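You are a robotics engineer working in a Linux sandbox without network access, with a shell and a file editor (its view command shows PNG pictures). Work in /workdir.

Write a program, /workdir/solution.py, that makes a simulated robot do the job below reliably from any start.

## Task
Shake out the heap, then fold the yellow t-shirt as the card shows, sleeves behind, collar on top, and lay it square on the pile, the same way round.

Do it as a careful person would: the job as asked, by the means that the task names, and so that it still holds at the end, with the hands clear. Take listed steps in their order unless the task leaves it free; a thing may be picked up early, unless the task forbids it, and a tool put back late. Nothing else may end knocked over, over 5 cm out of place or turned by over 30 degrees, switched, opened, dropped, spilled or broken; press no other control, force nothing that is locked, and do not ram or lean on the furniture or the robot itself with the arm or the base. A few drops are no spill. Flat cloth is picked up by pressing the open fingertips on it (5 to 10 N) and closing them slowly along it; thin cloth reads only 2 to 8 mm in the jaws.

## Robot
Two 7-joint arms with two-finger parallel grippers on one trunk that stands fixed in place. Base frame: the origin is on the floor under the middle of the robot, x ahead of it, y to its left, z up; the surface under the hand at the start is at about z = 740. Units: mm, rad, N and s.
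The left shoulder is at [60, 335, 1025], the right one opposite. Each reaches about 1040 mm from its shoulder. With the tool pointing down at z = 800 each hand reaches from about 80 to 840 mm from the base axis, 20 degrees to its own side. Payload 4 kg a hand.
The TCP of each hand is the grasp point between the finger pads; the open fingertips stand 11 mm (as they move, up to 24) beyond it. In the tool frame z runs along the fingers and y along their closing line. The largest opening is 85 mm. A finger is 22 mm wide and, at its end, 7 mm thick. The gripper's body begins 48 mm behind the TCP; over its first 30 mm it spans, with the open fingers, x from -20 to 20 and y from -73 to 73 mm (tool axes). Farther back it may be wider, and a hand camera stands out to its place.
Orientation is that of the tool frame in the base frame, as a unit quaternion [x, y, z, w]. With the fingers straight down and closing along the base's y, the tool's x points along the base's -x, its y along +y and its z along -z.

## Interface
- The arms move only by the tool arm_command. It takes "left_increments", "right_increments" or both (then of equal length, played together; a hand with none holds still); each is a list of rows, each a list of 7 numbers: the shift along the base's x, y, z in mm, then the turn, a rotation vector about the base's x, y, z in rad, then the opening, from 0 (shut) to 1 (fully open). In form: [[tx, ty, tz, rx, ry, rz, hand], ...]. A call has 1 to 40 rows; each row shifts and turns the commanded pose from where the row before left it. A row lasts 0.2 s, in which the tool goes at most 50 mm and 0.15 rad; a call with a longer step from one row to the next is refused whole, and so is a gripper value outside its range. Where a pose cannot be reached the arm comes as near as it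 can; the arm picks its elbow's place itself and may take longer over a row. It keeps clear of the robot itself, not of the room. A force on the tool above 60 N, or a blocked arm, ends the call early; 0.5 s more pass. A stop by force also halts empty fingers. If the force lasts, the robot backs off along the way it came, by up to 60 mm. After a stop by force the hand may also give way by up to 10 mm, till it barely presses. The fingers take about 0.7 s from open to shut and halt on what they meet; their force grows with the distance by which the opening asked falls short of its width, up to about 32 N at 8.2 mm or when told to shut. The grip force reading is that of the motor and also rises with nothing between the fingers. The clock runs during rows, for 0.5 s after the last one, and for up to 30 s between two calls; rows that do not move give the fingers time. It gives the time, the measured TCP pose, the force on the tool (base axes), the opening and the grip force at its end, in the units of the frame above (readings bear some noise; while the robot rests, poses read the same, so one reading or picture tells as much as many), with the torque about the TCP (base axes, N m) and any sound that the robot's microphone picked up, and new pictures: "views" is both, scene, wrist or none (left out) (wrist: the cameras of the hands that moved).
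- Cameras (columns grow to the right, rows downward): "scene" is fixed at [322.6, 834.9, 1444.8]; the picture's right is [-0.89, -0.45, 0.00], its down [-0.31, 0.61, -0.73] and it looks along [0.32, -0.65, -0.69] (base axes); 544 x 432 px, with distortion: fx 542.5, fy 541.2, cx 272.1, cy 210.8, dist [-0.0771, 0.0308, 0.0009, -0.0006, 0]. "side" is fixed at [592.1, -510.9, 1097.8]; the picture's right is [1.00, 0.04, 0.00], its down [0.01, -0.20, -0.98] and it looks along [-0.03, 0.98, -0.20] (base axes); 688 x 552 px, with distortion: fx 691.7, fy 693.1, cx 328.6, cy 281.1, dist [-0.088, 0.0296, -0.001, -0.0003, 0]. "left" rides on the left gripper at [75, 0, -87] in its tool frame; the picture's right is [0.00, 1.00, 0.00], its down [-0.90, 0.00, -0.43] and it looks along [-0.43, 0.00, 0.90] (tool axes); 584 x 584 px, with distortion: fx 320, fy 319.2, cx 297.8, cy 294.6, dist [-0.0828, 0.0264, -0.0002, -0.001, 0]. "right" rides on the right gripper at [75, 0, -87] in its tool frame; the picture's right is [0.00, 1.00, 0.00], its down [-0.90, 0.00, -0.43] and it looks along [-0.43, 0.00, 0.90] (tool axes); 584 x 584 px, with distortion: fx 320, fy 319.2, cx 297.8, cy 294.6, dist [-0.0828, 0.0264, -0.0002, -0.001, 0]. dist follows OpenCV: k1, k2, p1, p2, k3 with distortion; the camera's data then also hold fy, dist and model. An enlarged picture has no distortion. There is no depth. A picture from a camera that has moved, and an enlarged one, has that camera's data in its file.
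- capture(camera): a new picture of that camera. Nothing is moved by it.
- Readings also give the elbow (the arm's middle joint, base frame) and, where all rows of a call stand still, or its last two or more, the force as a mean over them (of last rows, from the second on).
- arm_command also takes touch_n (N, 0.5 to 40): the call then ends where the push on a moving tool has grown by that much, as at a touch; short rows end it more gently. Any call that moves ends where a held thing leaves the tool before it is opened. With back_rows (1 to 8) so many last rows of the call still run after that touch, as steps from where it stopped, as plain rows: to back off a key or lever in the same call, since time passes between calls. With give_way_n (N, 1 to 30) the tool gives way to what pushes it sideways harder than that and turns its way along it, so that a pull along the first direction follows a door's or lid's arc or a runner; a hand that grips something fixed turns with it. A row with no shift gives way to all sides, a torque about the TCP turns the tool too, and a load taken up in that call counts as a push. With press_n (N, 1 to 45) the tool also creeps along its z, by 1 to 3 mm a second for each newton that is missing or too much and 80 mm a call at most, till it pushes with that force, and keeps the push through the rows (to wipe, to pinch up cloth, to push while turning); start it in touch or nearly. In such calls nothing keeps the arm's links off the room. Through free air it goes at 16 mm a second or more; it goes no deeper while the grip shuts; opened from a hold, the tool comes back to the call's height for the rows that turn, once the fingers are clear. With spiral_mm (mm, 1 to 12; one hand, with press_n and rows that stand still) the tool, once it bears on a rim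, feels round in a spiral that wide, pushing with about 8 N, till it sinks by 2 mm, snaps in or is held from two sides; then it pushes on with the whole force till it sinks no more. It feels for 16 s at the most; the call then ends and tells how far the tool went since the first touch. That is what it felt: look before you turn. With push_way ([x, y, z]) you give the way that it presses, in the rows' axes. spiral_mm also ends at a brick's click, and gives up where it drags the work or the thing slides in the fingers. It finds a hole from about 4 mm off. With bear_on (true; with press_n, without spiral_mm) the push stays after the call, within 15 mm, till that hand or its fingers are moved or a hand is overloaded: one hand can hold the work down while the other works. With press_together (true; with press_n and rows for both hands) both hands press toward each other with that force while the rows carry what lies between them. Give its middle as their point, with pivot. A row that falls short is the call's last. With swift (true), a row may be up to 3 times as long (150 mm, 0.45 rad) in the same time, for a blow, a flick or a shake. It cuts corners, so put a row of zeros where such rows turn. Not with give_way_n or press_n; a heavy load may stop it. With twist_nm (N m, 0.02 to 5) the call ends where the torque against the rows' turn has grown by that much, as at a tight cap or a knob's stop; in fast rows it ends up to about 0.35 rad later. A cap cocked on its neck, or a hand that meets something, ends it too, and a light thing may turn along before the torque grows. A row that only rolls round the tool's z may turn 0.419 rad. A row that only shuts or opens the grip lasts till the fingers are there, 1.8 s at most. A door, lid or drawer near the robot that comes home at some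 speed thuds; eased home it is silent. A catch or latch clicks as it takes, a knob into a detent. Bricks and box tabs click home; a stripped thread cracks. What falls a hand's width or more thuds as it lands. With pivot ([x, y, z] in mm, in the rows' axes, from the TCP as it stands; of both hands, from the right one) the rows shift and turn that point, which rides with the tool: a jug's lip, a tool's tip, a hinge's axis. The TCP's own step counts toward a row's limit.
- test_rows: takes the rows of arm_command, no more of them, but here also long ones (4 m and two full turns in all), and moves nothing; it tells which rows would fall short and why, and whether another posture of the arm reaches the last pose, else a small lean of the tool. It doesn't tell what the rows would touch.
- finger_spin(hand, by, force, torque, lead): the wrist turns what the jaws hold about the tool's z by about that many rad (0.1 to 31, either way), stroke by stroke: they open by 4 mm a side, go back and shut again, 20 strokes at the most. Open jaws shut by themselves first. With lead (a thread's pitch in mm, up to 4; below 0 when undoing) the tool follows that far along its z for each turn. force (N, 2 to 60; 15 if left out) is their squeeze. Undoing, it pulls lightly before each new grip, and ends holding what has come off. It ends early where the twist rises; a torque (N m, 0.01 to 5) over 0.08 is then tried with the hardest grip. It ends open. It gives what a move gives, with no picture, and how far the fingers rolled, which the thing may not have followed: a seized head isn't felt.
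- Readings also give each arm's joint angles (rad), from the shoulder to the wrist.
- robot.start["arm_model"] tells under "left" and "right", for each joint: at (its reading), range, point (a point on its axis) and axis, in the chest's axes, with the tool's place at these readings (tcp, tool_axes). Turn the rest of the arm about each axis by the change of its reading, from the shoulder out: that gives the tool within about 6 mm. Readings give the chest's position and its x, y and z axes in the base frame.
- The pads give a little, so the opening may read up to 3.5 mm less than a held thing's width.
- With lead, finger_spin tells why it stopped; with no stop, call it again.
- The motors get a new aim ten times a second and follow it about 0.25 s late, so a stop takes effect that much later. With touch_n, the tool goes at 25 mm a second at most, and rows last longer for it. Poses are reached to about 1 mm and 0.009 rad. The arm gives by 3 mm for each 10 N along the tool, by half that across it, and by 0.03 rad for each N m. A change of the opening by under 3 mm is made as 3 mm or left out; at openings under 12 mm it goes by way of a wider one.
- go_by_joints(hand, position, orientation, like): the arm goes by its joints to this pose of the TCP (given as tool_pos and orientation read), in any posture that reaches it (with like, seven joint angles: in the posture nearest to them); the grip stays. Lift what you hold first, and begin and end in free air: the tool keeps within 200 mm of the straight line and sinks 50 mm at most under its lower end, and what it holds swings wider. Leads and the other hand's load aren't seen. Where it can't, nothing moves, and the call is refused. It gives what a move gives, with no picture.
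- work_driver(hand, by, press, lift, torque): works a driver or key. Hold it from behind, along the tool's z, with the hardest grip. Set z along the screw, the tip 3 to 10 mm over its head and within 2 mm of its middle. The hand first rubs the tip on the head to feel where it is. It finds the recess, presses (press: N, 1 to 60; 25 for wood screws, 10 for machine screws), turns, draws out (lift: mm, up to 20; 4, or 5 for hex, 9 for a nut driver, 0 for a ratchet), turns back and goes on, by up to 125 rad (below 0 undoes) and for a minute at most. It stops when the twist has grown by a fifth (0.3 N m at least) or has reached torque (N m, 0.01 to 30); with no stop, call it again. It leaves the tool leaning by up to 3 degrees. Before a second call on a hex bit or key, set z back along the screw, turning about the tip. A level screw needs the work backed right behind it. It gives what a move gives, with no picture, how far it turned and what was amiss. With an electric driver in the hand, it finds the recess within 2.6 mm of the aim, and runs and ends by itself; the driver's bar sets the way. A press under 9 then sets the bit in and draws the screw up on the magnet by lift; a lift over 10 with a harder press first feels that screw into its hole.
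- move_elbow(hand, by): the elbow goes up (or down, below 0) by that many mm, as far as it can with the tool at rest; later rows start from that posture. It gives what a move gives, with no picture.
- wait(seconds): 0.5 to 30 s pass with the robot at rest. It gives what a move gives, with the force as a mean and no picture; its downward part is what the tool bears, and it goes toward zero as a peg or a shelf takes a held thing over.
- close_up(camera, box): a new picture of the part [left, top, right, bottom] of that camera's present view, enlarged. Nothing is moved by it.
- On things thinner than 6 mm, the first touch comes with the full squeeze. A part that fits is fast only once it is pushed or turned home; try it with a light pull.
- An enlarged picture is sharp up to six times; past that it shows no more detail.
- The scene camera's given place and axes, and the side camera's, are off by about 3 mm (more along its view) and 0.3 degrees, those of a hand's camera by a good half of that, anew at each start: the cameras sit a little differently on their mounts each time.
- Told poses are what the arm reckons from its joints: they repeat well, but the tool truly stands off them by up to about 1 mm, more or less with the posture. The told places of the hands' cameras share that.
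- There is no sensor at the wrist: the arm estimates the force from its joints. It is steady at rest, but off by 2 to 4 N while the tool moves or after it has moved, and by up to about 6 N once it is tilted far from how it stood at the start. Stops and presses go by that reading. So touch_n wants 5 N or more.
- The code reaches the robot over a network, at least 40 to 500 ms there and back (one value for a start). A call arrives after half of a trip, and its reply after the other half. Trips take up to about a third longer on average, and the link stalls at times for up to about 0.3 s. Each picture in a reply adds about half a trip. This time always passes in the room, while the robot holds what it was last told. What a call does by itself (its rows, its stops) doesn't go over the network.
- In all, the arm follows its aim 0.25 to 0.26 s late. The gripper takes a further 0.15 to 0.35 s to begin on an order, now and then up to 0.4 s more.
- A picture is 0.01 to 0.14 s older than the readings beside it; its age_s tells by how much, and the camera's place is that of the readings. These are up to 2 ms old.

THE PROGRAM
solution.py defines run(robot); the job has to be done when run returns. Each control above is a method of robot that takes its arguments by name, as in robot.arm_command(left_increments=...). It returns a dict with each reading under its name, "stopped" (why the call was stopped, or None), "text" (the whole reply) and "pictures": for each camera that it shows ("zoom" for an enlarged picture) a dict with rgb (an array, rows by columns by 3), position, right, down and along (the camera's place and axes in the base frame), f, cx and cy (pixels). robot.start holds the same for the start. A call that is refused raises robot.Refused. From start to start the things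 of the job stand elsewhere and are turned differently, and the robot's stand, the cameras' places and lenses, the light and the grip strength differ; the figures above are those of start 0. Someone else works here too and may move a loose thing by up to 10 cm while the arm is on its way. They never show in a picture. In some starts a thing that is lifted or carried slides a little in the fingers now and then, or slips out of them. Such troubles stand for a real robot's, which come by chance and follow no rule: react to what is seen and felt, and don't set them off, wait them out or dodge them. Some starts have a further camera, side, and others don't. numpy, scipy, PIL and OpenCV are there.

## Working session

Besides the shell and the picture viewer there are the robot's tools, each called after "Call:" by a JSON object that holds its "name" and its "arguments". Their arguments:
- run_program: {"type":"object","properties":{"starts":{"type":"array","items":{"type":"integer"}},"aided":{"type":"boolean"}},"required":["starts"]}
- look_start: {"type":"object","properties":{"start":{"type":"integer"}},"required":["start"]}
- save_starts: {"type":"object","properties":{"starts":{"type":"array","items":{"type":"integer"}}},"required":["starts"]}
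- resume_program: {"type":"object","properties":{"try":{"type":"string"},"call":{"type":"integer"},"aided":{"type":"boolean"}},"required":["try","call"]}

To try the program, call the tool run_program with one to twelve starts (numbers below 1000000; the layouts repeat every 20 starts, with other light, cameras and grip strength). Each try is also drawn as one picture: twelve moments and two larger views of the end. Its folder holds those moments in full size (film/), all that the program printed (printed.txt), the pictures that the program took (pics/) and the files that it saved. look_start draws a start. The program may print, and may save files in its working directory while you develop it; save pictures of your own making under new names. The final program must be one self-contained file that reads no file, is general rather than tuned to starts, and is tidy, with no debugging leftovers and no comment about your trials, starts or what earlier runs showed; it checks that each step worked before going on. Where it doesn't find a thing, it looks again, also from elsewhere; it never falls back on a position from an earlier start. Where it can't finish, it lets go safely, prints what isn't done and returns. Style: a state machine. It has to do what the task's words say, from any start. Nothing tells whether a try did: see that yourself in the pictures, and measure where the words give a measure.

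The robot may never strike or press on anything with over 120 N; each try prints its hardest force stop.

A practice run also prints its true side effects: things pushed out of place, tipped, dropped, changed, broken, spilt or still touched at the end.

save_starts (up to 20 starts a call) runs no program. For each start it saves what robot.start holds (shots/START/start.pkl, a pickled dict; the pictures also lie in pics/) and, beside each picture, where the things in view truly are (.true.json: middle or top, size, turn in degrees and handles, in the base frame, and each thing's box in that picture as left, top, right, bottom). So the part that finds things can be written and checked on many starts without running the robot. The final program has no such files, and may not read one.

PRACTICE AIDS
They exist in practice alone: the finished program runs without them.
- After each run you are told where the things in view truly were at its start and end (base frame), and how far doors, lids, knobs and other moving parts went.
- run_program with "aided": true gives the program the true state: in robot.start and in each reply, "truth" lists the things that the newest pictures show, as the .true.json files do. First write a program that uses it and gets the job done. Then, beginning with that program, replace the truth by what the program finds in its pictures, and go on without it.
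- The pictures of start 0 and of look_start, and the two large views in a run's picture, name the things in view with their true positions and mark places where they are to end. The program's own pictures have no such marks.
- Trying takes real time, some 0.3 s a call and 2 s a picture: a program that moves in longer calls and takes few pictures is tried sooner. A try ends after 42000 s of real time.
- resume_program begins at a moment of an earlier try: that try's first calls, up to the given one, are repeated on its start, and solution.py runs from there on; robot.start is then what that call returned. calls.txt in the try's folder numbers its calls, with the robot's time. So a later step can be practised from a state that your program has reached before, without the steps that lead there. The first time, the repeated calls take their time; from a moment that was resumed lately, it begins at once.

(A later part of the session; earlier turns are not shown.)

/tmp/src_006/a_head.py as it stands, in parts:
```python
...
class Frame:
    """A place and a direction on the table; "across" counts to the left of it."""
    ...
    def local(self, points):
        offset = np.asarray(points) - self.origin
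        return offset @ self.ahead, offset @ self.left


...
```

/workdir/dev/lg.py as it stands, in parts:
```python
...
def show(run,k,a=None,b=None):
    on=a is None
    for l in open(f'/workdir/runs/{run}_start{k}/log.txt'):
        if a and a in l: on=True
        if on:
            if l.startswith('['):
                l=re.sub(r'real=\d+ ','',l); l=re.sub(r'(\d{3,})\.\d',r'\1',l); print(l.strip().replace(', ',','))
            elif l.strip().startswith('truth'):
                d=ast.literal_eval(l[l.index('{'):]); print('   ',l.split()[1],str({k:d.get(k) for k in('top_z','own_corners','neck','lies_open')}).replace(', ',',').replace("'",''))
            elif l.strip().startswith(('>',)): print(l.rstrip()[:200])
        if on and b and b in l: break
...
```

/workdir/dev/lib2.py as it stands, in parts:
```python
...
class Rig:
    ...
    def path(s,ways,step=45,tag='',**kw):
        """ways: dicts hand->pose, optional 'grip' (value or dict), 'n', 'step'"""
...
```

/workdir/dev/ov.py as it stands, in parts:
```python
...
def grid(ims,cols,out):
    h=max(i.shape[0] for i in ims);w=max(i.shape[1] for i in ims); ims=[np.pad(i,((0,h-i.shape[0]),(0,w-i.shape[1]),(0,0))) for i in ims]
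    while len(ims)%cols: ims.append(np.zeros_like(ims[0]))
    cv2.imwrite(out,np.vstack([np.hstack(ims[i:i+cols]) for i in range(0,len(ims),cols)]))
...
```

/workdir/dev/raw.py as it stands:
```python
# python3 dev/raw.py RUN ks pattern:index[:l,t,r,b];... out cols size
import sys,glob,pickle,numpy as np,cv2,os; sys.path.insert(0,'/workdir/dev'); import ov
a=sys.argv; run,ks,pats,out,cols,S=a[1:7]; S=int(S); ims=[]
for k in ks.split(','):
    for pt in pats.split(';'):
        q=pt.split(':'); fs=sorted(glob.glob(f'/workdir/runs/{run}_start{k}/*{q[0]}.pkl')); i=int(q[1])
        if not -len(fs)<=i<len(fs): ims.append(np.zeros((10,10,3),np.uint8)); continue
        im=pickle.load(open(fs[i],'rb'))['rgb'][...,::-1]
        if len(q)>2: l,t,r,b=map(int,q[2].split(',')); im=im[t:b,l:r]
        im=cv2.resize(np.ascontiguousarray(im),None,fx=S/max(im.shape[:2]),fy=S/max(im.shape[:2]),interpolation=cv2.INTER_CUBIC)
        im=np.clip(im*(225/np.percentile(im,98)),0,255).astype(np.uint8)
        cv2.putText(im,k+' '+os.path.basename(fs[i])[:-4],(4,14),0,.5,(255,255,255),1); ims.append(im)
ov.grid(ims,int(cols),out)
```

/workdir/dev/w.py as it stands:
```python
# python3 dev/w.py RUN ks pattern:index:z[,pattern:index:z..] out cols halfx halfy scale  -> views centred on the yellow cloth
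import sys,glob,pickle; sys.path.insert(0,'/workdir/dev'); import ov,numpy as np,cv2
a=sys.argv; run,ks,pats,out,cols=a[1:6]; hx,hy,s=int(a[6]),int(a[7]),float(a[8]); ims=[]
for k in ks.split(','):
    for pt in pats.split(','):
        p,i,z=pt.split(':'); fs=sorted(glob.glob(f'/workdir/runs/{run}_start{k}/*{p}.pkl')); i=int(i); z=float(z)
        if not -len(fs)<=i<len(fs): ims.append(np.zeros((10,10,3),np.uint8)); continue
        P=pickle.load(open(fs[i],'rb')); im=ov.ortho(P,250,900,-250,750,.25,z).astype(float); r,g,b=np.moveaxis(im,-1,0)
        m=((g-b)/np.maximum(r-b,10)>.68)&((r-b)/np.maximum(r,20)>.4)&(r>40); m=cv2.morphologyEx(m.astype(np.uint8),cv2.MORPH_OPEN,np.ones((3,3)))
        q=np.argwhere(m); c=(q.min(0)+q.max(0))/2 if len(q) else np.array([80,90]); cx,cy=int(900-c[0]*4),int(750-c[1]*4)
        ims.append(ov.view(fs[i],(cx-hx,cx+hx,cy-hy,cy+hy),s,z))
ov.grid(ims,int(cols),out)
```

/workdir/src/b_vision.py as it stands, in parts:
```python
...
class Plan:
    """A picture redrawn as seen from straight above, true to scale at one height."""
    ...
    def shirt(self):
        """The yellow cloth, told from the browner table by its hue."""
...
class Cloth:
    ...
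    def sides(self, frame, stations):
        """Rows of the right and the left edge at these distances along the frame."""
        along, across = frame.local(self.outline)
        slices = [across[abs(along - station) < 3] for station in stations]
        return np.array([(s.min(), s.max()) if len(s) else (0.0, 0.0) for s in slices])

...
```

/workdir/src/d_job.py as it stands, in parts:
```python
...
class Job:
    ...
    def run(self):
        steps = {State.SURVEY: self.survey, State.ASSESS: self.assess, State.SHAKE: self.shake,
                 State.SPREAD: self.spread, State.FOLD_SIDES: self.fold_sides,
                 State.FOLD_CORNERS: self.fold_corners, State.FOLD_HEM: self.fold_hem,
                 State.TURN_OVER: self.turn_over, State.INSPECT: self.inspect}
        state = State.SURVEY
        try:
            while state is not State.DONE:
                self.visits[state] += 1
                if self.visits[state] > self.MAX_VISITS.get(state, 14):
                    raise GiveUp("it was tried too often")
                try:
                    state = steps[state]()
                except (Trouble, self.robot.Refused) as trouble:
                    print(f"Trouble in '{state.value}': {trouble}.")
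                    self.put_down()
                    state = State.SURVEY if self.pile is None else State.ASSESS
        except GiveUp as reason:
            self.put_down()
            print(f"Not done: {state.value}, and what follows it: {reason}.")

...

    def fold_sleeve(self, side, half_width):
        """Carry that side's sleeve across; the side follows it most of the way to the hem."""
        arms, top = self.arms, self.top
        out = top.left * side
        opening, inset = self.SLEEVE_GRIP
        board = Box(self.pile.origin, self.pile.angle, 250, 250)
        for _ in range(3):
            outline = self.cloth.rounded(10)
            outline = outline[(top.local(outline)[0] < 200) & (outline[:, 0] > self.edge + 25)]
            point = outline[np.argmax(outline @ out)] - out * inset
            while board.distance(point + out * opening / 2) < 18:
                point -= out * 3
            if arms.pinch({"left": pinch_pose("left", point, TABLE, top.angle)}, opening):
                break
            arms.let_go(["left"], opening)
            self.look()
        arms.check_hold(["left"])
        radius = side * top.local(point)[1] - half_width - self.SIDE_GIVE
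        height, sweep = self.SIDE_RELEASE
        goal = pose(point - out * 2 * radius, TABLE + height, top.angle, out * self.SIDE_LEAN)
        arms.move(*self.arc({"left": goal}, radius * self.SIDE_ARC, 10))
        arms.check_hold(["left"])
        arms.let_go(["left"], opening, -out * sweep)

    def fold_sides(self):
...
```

View /workdir/out/a.png

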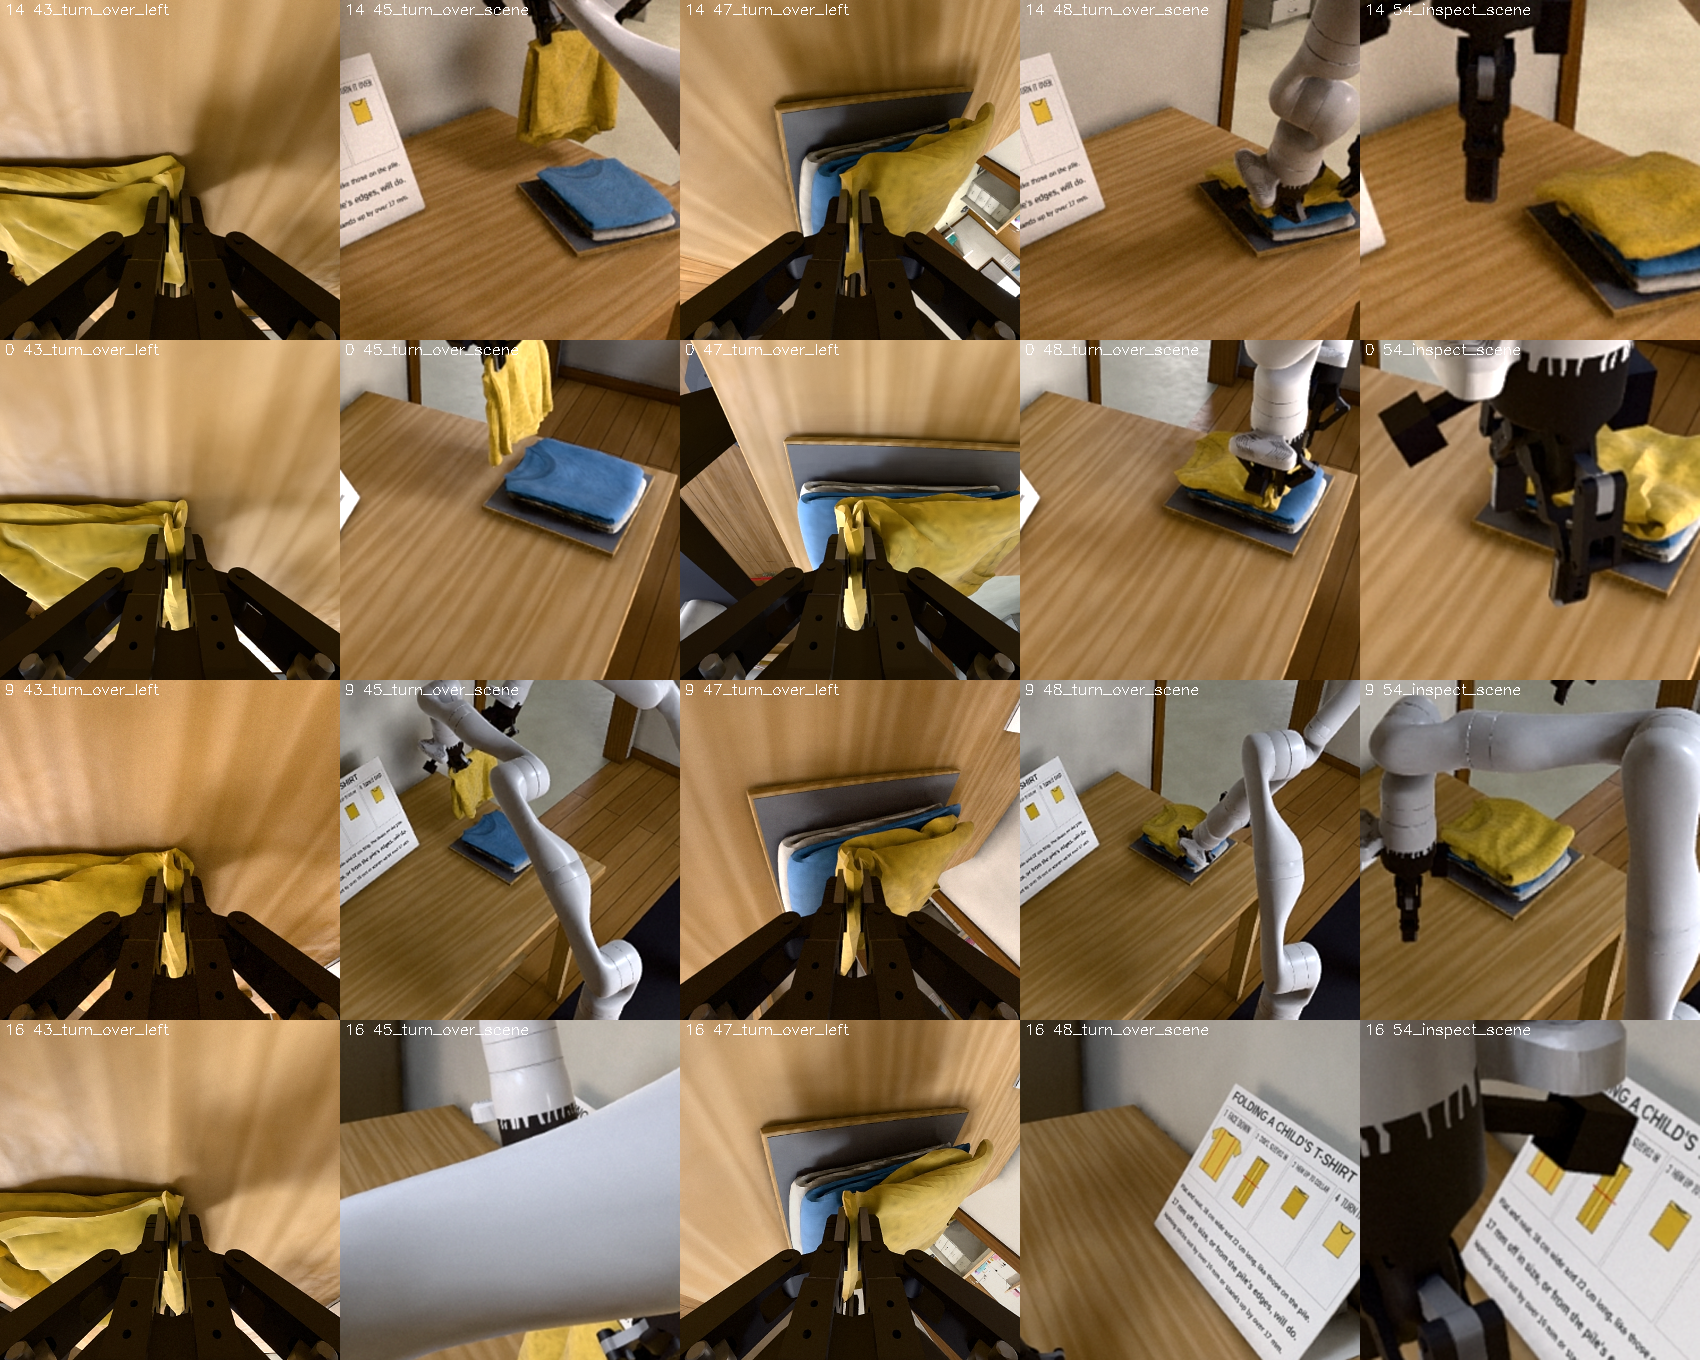

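```bash
cd /workdir && python3 dev/raw.py 009 14,0,9,16,3,7,4 "turn_over_side:0;inspect_side:0" out/a.png 4 420; for k in 14 0 9 16 3 7 4; do echo == $k; head -1 runs/009_start$k/log.txt; grep -h " side \|corners top\|strip top\|packet\| pile \|turn_over.pinch\|fold_hem.pinch\|^\[turn_over\]" runs/009_start$k/log.txt | cut -c1-200; done | head -60
```

```text
== 14
14 {'CORNER_OVER': 20, 'PACKET_GRIP': (36, 8), 'PILE_DIP': 0, 'HEM_RELEASE': (30, 34), 'SHAKE_SPACING': 450}
     pile ([576, -6], -20.3, 219, 184) 797.4 edge 347.0 place ([763, 347], -4.0)
     side -1 92.0 top ([322, 356], -1.6) [[-151, -204, -192, -174, -163, -163, -163, -160, -159, -161], [131, 198, 238, 219, 164, 164, 162, 162, 160, 159]]
     side 1 102.0 top ([322, 347], -0.4) [[-53, -62, -69, -76, -83, -94, -117, -136, -153, -131], [141, 202, 239, 219, 164, 163, 162, 161, 161, 159]]
     corners top ([322, 340], 0.2) [[-88, -93, -95, -96, -98, -102, -123, -138, -153, -133], [94, 94, 93, 95, 100, 102, 105, 110, 114, 120]]
     strip top ([322, 340], 0.1) [[-91, -94, -94, -94, -94, -94, -94, -93, -90, -87], [91, 93, 93, 95, 94, 90, 88, 85, 79, 70]]
[fold_hem.pinch] #71 t=161 real=3909 l:[735, 387, 748] F[-2, -1, 2] w36.0 g0 r:[745, 272, 753] F[1, 0, 3] w36.4 g0
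[fold_hem.pinch] #72 t=164 real=3963 l:[736, 386, 746] F[-2, -2, 7] w2.3 g44 r:[746, 273, 753] F[0, -1, 7] w2.0 g44
     packet ([437, 342], 1.5, 225, 194)
[turn_over] #94 t=188 real=4277 r:[409, -123, 1056] F[1, 1, 0] w85.2 g0
[turn_over.pinch] #95 t=193 real=4326 l:[535, 414, 756] F[0, -2, 2] w36.4 g0 r:[544, 276, 755] F[1, 1, 2] w36.0 g0
[turn_over.pinch] #96 t=196 real=4416 l:[536, 414, 753] F[-1, -2, 7] w6.0 g44 r:[544, 279, 753] F[-1, -1, 7] w4.8 g44
[turn_over] #98 t=202 real=4620 l:[721, 12, 1032] F[1, -2, 3] w5.6 g44 r:[676, -117, 1029] F[0, 1, 2] w4.8 g44
     pile ([577, -5], -20.3, 219, 184) 796.2
[turn_over] #102 t=207 real=4792 l:[517, 88, 813] F[2, -1, 4] w5.6 g44 r:[473, -41, 812] F[0, -1, 4] w4.4 g43
== 0
0 {'CORNER_TURN': 25, 'CORNER_RELEASE': (8, 30), 'STRIP_GRIP': (28, 4), 'PACKET_GRIP': (70, 20), 'PILE_LEAN': 0, 'PILE_DIP': 0, 'PILE_RELEASE': (30, 40, 0)}
     pile ([509, -27], -2.4, 218, 184) 799.5 edge 349.0 place ([752, 380], 0.0)
     side -1 92.0 top ([312, 371], 0.7) [[-166, -208, -194, -178, -163, -163, -162, -161, -161, -160], [153, 210, 233, 214, 163, 163, 162, 162, 161, 160]]
     side 1 88.2 top ([312, 373], 0.4) [[-87, -92, -96, -98, -101, -103, -105, -126, -146, -155], [155, 212, 232, 214, 163, 163, 162, 162, 162, 159]]
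     corners top ([312, 334], 4.9) [[-90, -94, -94, -95, -98, -98, -98, -120, -141, -146], [90, 93, 93, 94, 97, 99, 101, 120, 144, 145]]
     strip top ([312, 339], 2.3) [[-91, -93, -94, -93, -95, -97, -96, -96, -93, -88], [90, 93, 94, 94, 95, 95, 94, 91, 87, 81]]
[fold_hem.pinch] #70 t=140 real=3661 l:[739, 410, 747] F[1, 1, 1] w27.9 g0 r:[743, 292, 754] F[4, 2, 1] w27.9 g0
[fold_hem.pinch] #71 t=143 real=3723 l:[739, 410, 748] F[0, 0, 6] w3.2 g32 r:[743, 294, 752] F[2, 1, 7] w2.5 g32
     packet ([425, 343], 0.0, 218, 200)
[turn_over] #93 t=164 real=3921 r:[412, -122, 1054] F[1, 0, 2] w85.1 g0
[turn_over.pinch] #94 t=168 real=3949 l:[508, 414, 748] F[0, 0, 0] w70.5 g0 r:[515, 269, 747] F[2, 0, 2] w70.5 g0
[turn_over.pinch] #95 t=172 real=4129 l:[507, 414, 751] F[-1, 0, 8] w8.4 g24 r:[514, 272, 751] F[0, 1, 7] w8.7 g32
[turn_over] #97 t=178 real=4358 l:[643, 41, 1001] F[0, -3, -3] w8.0 g23 r:[637, -106, 998] F[2, 1, 0] w8.4 g31
     pile ([509, -27], -2.4, 218, 185) 800.1
[turn_over] #101 t=182 real=4538 l:[458, 48, 826] F[1, -2, -1] w8.0 g23 r:[452, -98, 825] F[3, 2, -1] w8.4 g31
== 9
9 {'PACKET_GRIP': (56, 16), 'PILE_RELEASE': (26, 30, 4)}
     pile ([625, -38], 3.5, 219, 183) 797.4 edge 346.0 place ([784, 337], 2.0)
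     side -1 92.0 top ([356, 318], 2.0) [[-139, -205, -240, -216, -158, -157, -158, -158, -159, -161], [140, 204, 231, 222, 164, 163, 161, 158, 158, 165]]
     side 1 102.0 top ([355, 332], 0.1) [[-72, -74, -77, -80, -82, -84, -98, -124, -144, -132], [139, 203, 230, 221, 162, 162, 160, 158, 158, 163]]
     corners top ([355, 316], 3.3) [[-95, -96, -98, -98, -97, -97, -108, -133, -151, -138], [89, 99, 97, 95, 98, 101, 104, 105, 109, 112]]
     strip top ([355, 311], 4.5) [[-98, -98, -97, -98, -97, -97, -96, -95, -89, -87], [88, 98, 98, 98, 98, 95, 88, 80, 73, 57]]
[fold_hem.pinch] #70 t=151 real=3695 l:[779, 384, 750] F[-2, 1, 4] w36.8 g0 r:[787, 267, 756] F[1, -1, 4] w36.5 g0
[fold_hem.pinch] #71 t=154 real=3782 l:[779, 383, 747] F[-3, 1, 7] w2.8 g34 r:[788, 267, 752] F[-1, 0, 7] w2.0 g34
     packet ([474, 327], 4.8, 223, 207)
[turn_over] #93 t=180 real=4029 r:[408, -121, 1052] F[3, 0, 0] w84.8 g0
[turn_over.pinch] #94 t=185 real=4077 l:[555, 409, 750] F[1, -1, 2] w56.5 g0 r:[570, 260, 749] F[2, 0, 1] w56.8 g0
[turn_over.pinch] #95 t=189 real=4262 l:[555, 409, 752] F[-1, 1, 8] w8.0 g26 r:[571, 261, 751] F[0, 0, 8] w8.8 g34
[turn_over] #97 t=196 real=4513 l:[753, 44, 1014] F[-1, 0, -2] w7.5 g24 r:[759, -107, 1010] F[1, 0, 0] w8.5 g34
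     pile ([625, -37], 3.0, 219, 183) 796.8
[turn_over] #101 t=202 real=4763 l:[553, 34, 820] F[0, 0, 0] w7.5 g24 r:[561, -117, 817] F[1, 1, 0] w8.5 g33
== 16
16 {'KEEP_ASKEW': 1, 'SPREAD_RELEASE': (0, 40), 'CORNER_GRIP': (36, 12), 'STRIP_GRIP': (44, 16), 'PILE_DIP': 0}
     pile ([590, 2], -7.8, 218, 182) 795.6 edge 349.0 place ([796, 373], -2.0)
     side -1 92.0 top ([390, 382], -1.5) [[-140, -203, -244, -220, -161, -159, -159, -159, -159, -158], [139, 206, 240, 220, 161, 161, 160, 158, 156, 164]]
     side 1 92.6 top ([390, 381], -1.8) [[-81, -89, -90, -92, -92, -93, -94, -115, -142, -106], [137, 208, 238, 218, 161, 162, 160, 158, 156, 160]]
     corners top ([389, 346], 2.5) [[-83, -91, -93, -93, -91, -89, -88, -110, -136, -90], [89, 91, 90, 90, 92, 95, 100, 108, 134, 151]]
     strip top ([389, 342], 2.3) [[-81, -90, -93, -92, -90, -91, -91, -92, -94, -91], [83, 90, 91, 91, 91, 93, 92, 90, 85, 78]]
[fold_hem.pinch] #70 t=147 real=3573 l:[822, 411, 752] F[1, -1, 3] w44.1 g0 r:[825, 295, 754] F[-4, -2, 3] w44.4 g0
[fold_hem.pinch] #71 t=151 real=3693 l:[823, 410, 750] F[-2, 0, 7] w2.9 g45 r:[825, 296, 754] F[-5, -3, 7] w3.2 g45
     packet ([519, 350], -1.2, 218, 203)
[turn_over] #93 t=177 real=3988 r:[409, -121, 1054] F[1, -2, -1] w85.3 g0
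[turn_over.pinch] #94 t=182 real=4036 l:[606, 421, 751] F[-1, -1, 3] w46.4 g1 r:[611, 273, 753] F[-1, 0, 3] w46.4 g0
```

View /workdir/out/a.png

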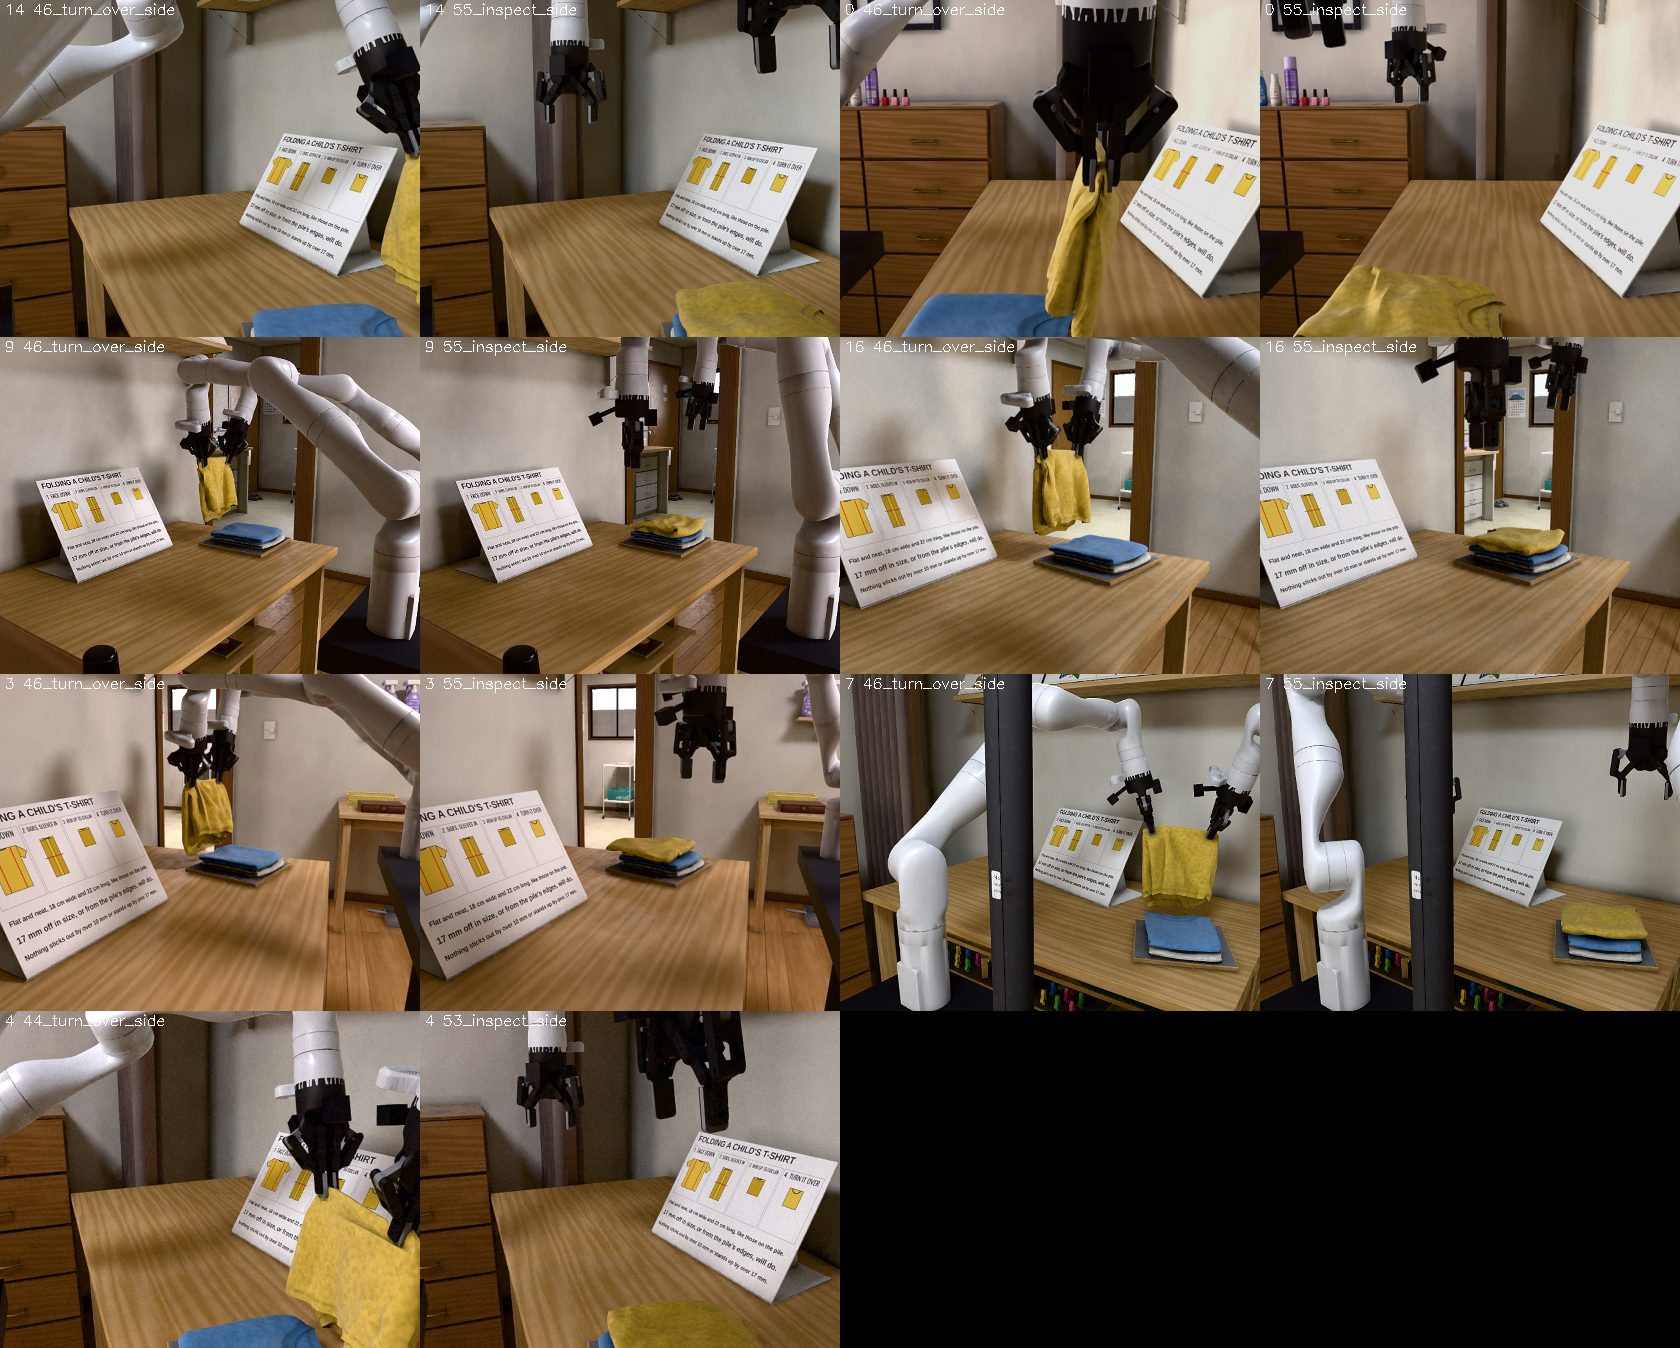

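```bash
cd /workdir && cat > dev/sol.py <<'E'
import sys,types,pickle,glob,re,numpy as np,cv2
src=''.join(open(f'/workdir/src/{n}.py').read() for n in('a_head','b_vision','c_arms','d_job'))
S=types.ModuleType('sol'); sys.modules['sol']=S; exec(compile(src,'sol','exec'),S.__dict__)
def load(f): return pickle.load(open(f,'rb'))
def yel(p):
    t=[t for t in p.get('truth') or [] if 'yellow' in t['name']]; return t[0] if t else None
def files(run,k,pat): return sorted(glob.glob(f'/workdir/runs/{run}_start{k}/*{pat}.pkl'))
E
cat > dev/t_side.py <<'E'
from sol import *
for run,ks in (('006',[14,9,1,2,12,8,4,7,6]),('009',[14,0,9,16,3,7,4])):
  for k in ks:
    L=open(f'/workdir/runs/{run}_start{k}/log.txt').read().split('\n')
    fs=files(run,k,'fold_sides_leftzoom')
    if not fs: continue
    prev=[f for f in files(run,k,'assess_leftzoom') if f<fs[0]][-1]
    ii=[i for i,l in enumerate(L) if l.startswith('     side ')]
    for n,(i,f) in enumerate(zip(ii,fs)):
        m=re.search(r'side (-?1) ([\d.]+) top \(\[(\d+), (\d+)\], (-?[\d.]+)\)',L[i]); side=int(m[1]); hw=float(m[2]); top=S.Frame(np.array([float(m[3]),float(m[4])]),float(m[5]))
        tips=[(l.split(']')[0],np.array(eval(re.search(r'l:(\[.*?\])',l)[1])),re.search(r' w([\d.]+)',l)[1]) for l in L[i+1:i+12] if l.startswith('[fold_sides.fold_s')]
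        p=[t for t in tips if t[0].endswith('pinch')][-1]; g=[t for t in tips if t[0].endswith(('fold_side','fold_sleeve'))]
        if not g: continue
        g=g[0]; a,b=yel(load(prev)),yel(load(f)); n0=top.local(np.array(a['neck'][:2]))[1]; n1=top.local(np.array(b['neck'][:2]))[1]
        c=S.Plan(load(f),745).shirt(); e=c.sides(top,[50.,90.,130.,170.,210.])[:,(side+1)//2]
        pa,pc=top.local(p[1][:2]); ga,gc=top.local(g[1][:2])
        print(run,f'{k:2d} side{side:2d} hw{hw:4.0f} pinch {pa:4.0f},{side*(pc-n0):4.0f} w{p[2]} goal {ga:4.0f},{side*(gc-n0):4.0f} mid {side*((pc+gc)/2-n0):4.0f} neck0 {side*n0:4.0f} slide {-side*(n1-n0):4.0f} edge(abs)',np.round(side*(e-n0)).astype(int),'edge(rel)',np.round(side*(e-n1)).astype(int))
        prev=f
E
cd dev && python3 t_side.py
```

```text
Traceback (most recent call last):
  File "/workdir/dev/t_side.py", line 5, in <module>
    fs=files(run,k,'fold_sides_leftzoom')
       ^^^^^
NameError: name 'files' is not defined. Did you mean: 'filter'?
```

```bash
cd /workdir/dev && sed -i "s/types.ModuleType('sol'); sys.modules\['sol'\]=S/types.ModuleType('sol_'); sys.modules['sol_']=S/" sol.py && python3 t_side.py
```

```text
006 14 side-1 hw  92 pinch  137,-248 w2.9 goal  109, -48 mid -148 neck0    5 slide   31 edge(abs) [35 40 48 54 61] edge(rel) [66 71 78 84 92]
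006 14 side 1 hw 102 pinch  121, 225 w2.9 goal  119, -17 mid  104 neck0    2 slide   39 edge(abs) [45 50 55 62 67] edge(rel) [ 84  90  94 101 106]
006  9 side-1 hw  92 pinch  108,-214 w3.5 goal  102, -45 mid -130 neck0   -2 slide   14 edge(abs) [72 73 74 74 76] edge(rel) [86 87 89 88 90]
006  9 side 1 hw 100 pinch   99, 204 w3.5 goal   80,   3 mid  104 neck0   -1 slide   21 edge(abs) [76 77 77 76 79] edge(rel) [ 97  98  98  97 100]
006  1 side-1 hw  92 pinch   90,-218 w2.0 goal   96, -51 mid -135 neck0   10 slide   23 edge(abs) [63 66 68 68 71] edge(rel) [86 89 92 92 94]
006  1 side 1 hw  92 pinch   79, 200 w2.0 goal   60,  10 mid  105 neck0  -10 slide   30 edge(abs) [84 84 84 87 90] edge(rel) [114 115 114 118 120]
006  2 side-1 hw  92 pinch   89,-175 w2.8 goal  111, -43 mid -109 neck0   -1 slide   25 edge(abs) [62 66 71 76 76] edge(rel) [ 87  92  96 101 101]
006  2 side 1 hw  99 pinch   78, 155 w2.8 goal   76,  45 mid  100 neck0    2 slide   22 edge(abs) [ 80  83  88  94 102] edge(rel) [102 105 110 116 124]
006 12 side-1 hw  92 pinch   81,-173 w3.1 goal  101, -55 mid -114 neck0    5 slide    7 edge(abs) [77 79 79 78 79] edge(rel) [85 86 86 85 86]
006 12 side 1 hw  96 pinch   77, 167 w3.1 goal   59,  41 mid  104 neck0   -4 slide   32 edge(abs) [79 80 83 87 92] edge(rel) [110 112 115 119 124]
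006  8 side-1 hw  92 pinch  111, 243 w2.0 goal   79, -49 mid   97 neck0   -2 slide   17 edge(abs) [74 74 70 68 89] edge(rel) [ 91  91  88  85 106]
006  4 side-1 hw  92 pinch   61, 257 w2.8 goal   43,  43 mid  150 neck0  -53 slide   16 edge(abs) [107 109 111 164 235] edge(rel) [123 125 127 180 251]
006  6 side-1 hw  92 pinch  110,-106 w2.7 goal   56,  36 mid  -35 neck0  -46 slide    3 edge(abs) [140 137 136 136 137] edge(rel) [142 140 138 138 140]
006  6 side 1 hw  88 pinch  103, 108 w2.7 goal   85,   2 mid   55 neck0   36 slide   41 edge(abs) [ 5 42 67 82 97] edge(rel) [ 46  83 108 123 138]
009 14 side-1 hw  92 pinch  111,-228 w2.3 goal   74,   0 mid -114 neck0    4 slide   23 edge(abs) [59 66 73 79 85] edge(rel) [ 82  89  96 102 108]
009 14 side 1 hw 102 pinch  115, 203 w2.3 goal  112, -40 mid   81 neck0   28 slide   47 edge(abs) [59 60 59 62 67] edge(rel) [106 107 106 109 114]
009  0 side-1 hw  92 pinch  108,-227 w3.6 goal   83,  -1 mid -114 neck0    3 slide    6 edge(abs) [83 88 90 93 98] edge(rel) [ 89  94  96  99 104]
009  0 side 1 hw  88 pinch  107, 221 w3.6 goal  106, -34 mid   94 neck0    1 slide   39 edge(abs) [57 61 63 69 75] edge(rel) [ 96 100 102 108 114]
009  9 side-1 hw  92 pinch  135,-231 w2.8 goal  114, -18 mid -125 neck0   -2 slide   34 edge(abs) [63 64 69 73 75] edge(rel) [ 97  98 103 107 109]
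009  9 side 1 hw 102 pinch  128, 201 w2.8 goal  127, -25 mid   88 neck0   22 slide   37 edge(abs) [59 67 66 69 74] edge(rel) [ 96 104 103 106 111]
009 16 side-1 hw  92 pinch  130,-229 w2.3 goal  111, -11 mid -120 neck0    4 slide   -4 edge(abs) [80 87 88 89 90] edge(rel) [76 83 84 85 86]
009 16 side 1 hw  93 pinch  129, 234 w2.3 goal  125, -20 mid  107 neck0   -7 slide   33 edge(abs) [66 69 71 74 80] edge(rel) [100 102 104 107 114]
009  3 side-1 hw  92 pinch   88,-199 w2.3 goal  104, -14 mid -106 neck0  -10 slide   25 edge(abs) [74 78 80 85 90] edge(rel) [ 99 102 105 110 115]
009  3 side 1 hw 100 pinch   76, 176 w2.3 goal   75,   4 mid   90 neck0   16 slide   35 edge(abs) [61 67 72 77 82] edge(rel) [ 96 102 107 113 117]
009  7 side-1 hw  92 pinch  109,-184 w2.8 goal  139,  -3 mid  -94 neck0   -5 slide   -0 edge(abs) [106  96  94  97 102] edge(rel) [106  95  94  97 101]
009  7 side 1 hw  96 pinch  112, 183 w2.8 goal  113,  -0 mid   91 neck0   12 slide   29 edge(abs) [58 67 72 76 80] edge(rel) [ 87  96 101 104 109]
009  4 side-1 hw  92 pinch  138,-243 w2.0 goal   99, -11 mid -127 neck0  -10 slide   31 edge(abs) [70 74 76 81 87] edge(rel) [100 104 107 112 118]
009  4 side 1 hw 102 pinch  123, 218 w2.0 goal  123, -42 mid   88 neck0   22 slide   40 edge(abs) [58 64 68 73 79] edge(rel) [ 98 104 108 113 119]
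```

```bash
cd /workdir && python3 dev/w.py 009 2,8,12,15,3,6 assess_leftzoom:1:750 out/a.png 3 215 200 1.25; grep -h "^\[shake" runs/009_start{2,12}/log.txt | cut -c1-150
```

```text
[shake.pinch] #15 t=19 real=118 l:[507, 520, 747] F[0, 1, 1] w50.4 g0 r:[612, 341, 754] F[-3, 0, -3] w50.4 g0
[shake.pinch] #16 t=26 real=625 l:[507, 520, 745] F[-1, 1, 7] w4.8 g11 r:[612, 343, 750] F[-7, -2, 7] w2.8 g39
[shake] #17 t=29 real=796 l:[519, 524, 1181] F[0, 0, 1] w4.4 g9 r:[520, 234, 1174] F[-3, 1, 0] w2.8 g39
[shake] #18 t=30 real=831 l:[520, 549, 1183] F[0, 0, 0] w4.4 g9 r:[520, 209, 1175] F[-3, -2, -2] w2.8 g40
[shake] #19 t=32 real=902 l:[520, 574, 1182] F[0, 0, -1] w4.4 g9 r:[520, 184, 1176] F[-1, 0, -4] w2.8 g39
[shake] #20 t=33 real=949 l:[520, 595, 1182] F[1, -1, 1] w4.4 g9 r:[521, 163, 1176] F[-3, 0, -4] w2.8 g40
[shake.shake_between] #21 t=36 real=1127 l:[520, 595, 1182] F[0, 0, 2] w4.4 g9 r:[520, 163, 1174] F[-2, -1, -1] w2.8 g40
[shake] #22 t=42 real=1477 l:[695, 522, 782] F[1, 0, 0] w4.4 g9 r:[375, 517, 775] F[-2, -1, -2] w2.8 g40
[shake.let_go] #23 t=46 real=1570 l:[695, 521, 882] F[1, 0, 2] w60.4 g0 r:[375, 518, 875] F[-1, 0, -1] w60.0 g0
[shake.pinch] #15 t=19 real=108 l:[507, 522, 746] F[0, -1, 1] w50.4 g0 r:[613, 342, 753] F[-1, 1, 0] w50.4 g0
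[shake.pinch] #16 t=26 real=533 l:[507, 522, 745] F[-2, -2, 7] w4.5 g8 r:[613, 343, 749] F[-3, -1, 7] w2.8 g29
[shake] #17 t=29 real=717 l:[520, 524, 1181] F[0, -1, 0] w3.9 g8 r:[519, 233, 1178] F[0, 1, -1] w2.8 g29
[shake] #18 t=30 real=752 l:[521, 550, 1180] F[1, -1, 1] w3.9 g7 r:[520, 209, 1177] F[0, 1, -1] w2.8 g29
[shake] #19 t=31 real=787 l:[521, 575, 1181] F[1, 0, 0] w3.9 g7 r:[519, 184, 1177] F[1, 2, -1] w2.8 g29
[shake] #20 t=32 real=820 l:[520, 595, 1181] F[-1, 0, 0] w3.9 g7 r:[520, 164, 1177] F[0, 0, -2] w2.8 g29
[shake.shake_between] #21 t=36 real=983 l:[520, 596, 1181] F[-1, -1, 0] w3.9 g7 r:[519, 164, 1179] F[1, 2, -2] w2.8 g28
[shake] #22 t=43 real=1329 l:[696, 521, 781] F[-2, -1, 1] w3.9 g7 r:[376, 518, 777] F[1, 1, 1] w2.8 g29
[shake.let_go] #23 t=46 real=1431 l:[696, 521, 881] F[0, 1, 1] w60.5 g0 r:[376, 517, 878] F[-1, 1, -1] w60.5 g0
```

View /workdir/out/a.png

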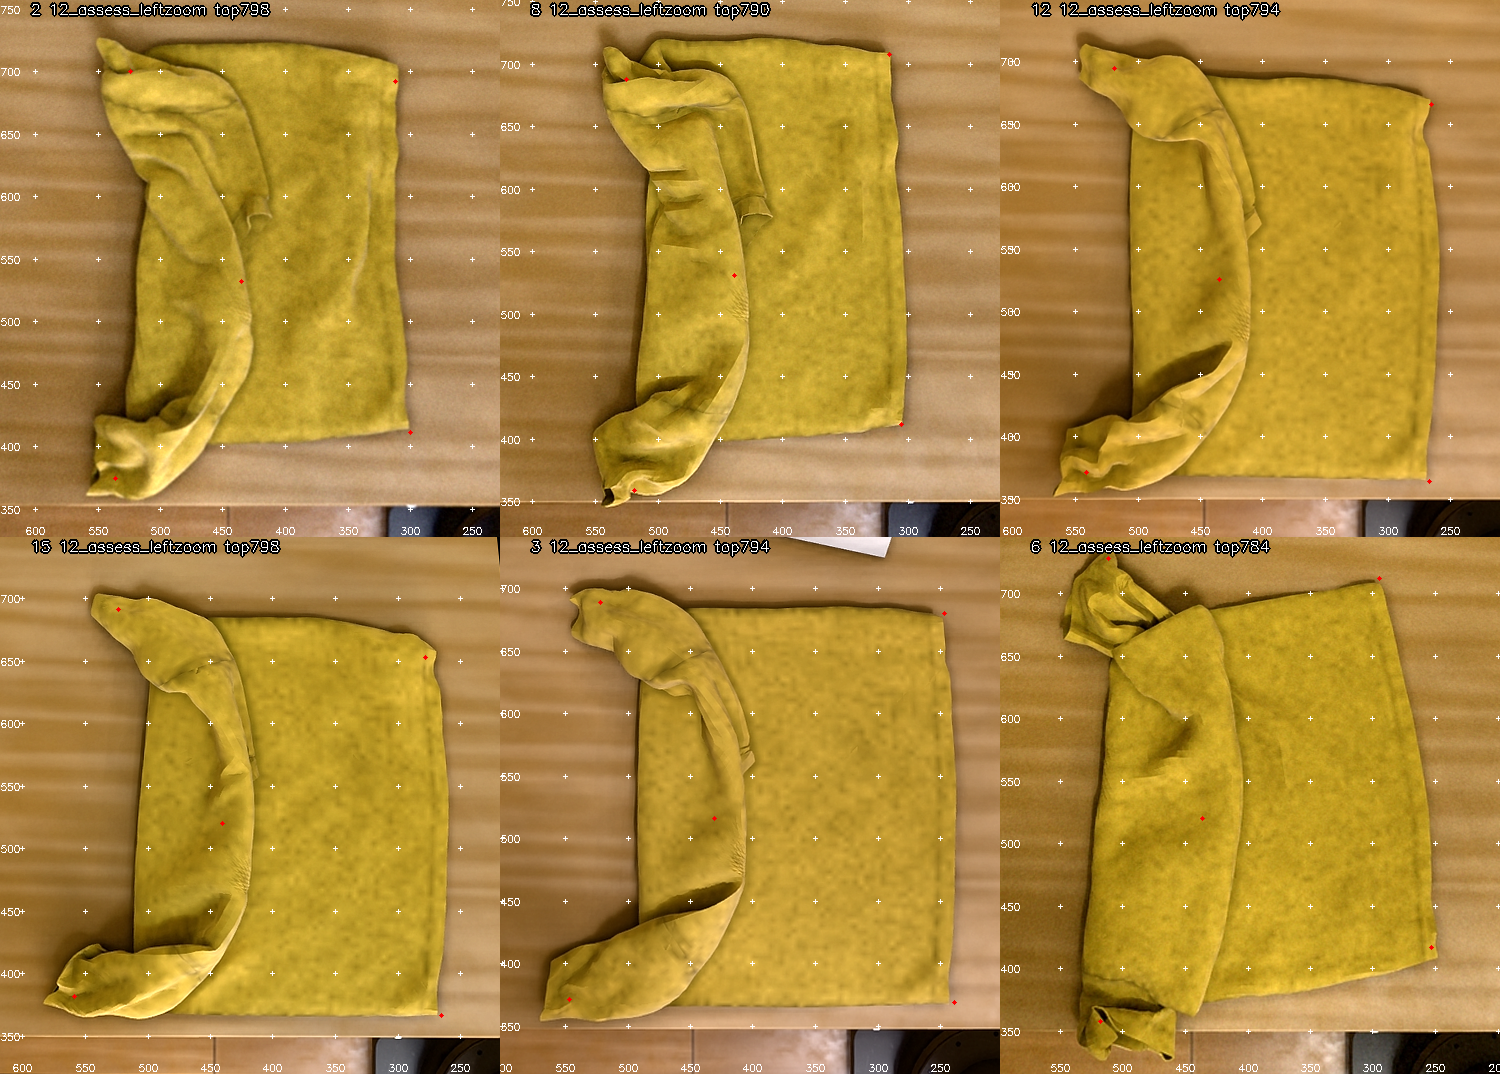

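```bash
cd /workdir && ls runs/009_start12/film runs/009_start2/film runs/009_start3/film | head -50 | tr '\n' ' '; python3 - <<'E'
import cv2,glob,numpy as np,sys
sys.path.insert(0,'dev'); import ov
ims=[]
for k,ii in ((12,(3,4)),(2,(3,4)),(15,(3,4)),(8,(3,4)),(6,(3,4)),(3,(2,)),(0,(2,))):
    fs=sorted(glob.glob(f'runs/009_start{k}/film/*'))
    for i in ii:
        im=cv2.imread(fs[i]); im=cv2.resize(im,(420,int(420*im.shape[0]/im.shape[1]))); cv2.putText(im,f'{k} '+fs[i].split('/')[-1],(4,30),0,.5,(255,255,255),1); ims.append(im)
ov.grid(ims,4,'out/a.png')
E
```

```text
runs/009_start12/film: 00_0s.png 01_11s.png 02_19s.png 03_31s.png 04_43s.png 05_56s.png 06_63s.png 07_75s.png 08_83s.png 09_96s.png 10_105s.png 11_115s.png  runs/009_start2/film: 00_0s.png 01_5s.png 02_19s.png 03_26s.png 04_42s.png 05_50s.png 06_63s.png 07_71s.png 08_83s.png 09_91s.png 10_107s.png 11_110s.png  runs/009_start3/film: 00_0s.png 01_16s.png 02_35s.png 03_58s.png 04_80s.png 05_100s.png 06_113s.png 07_135s.png 08_164s.png 09_188s.png 10_214s.png 11_229s.png 
```

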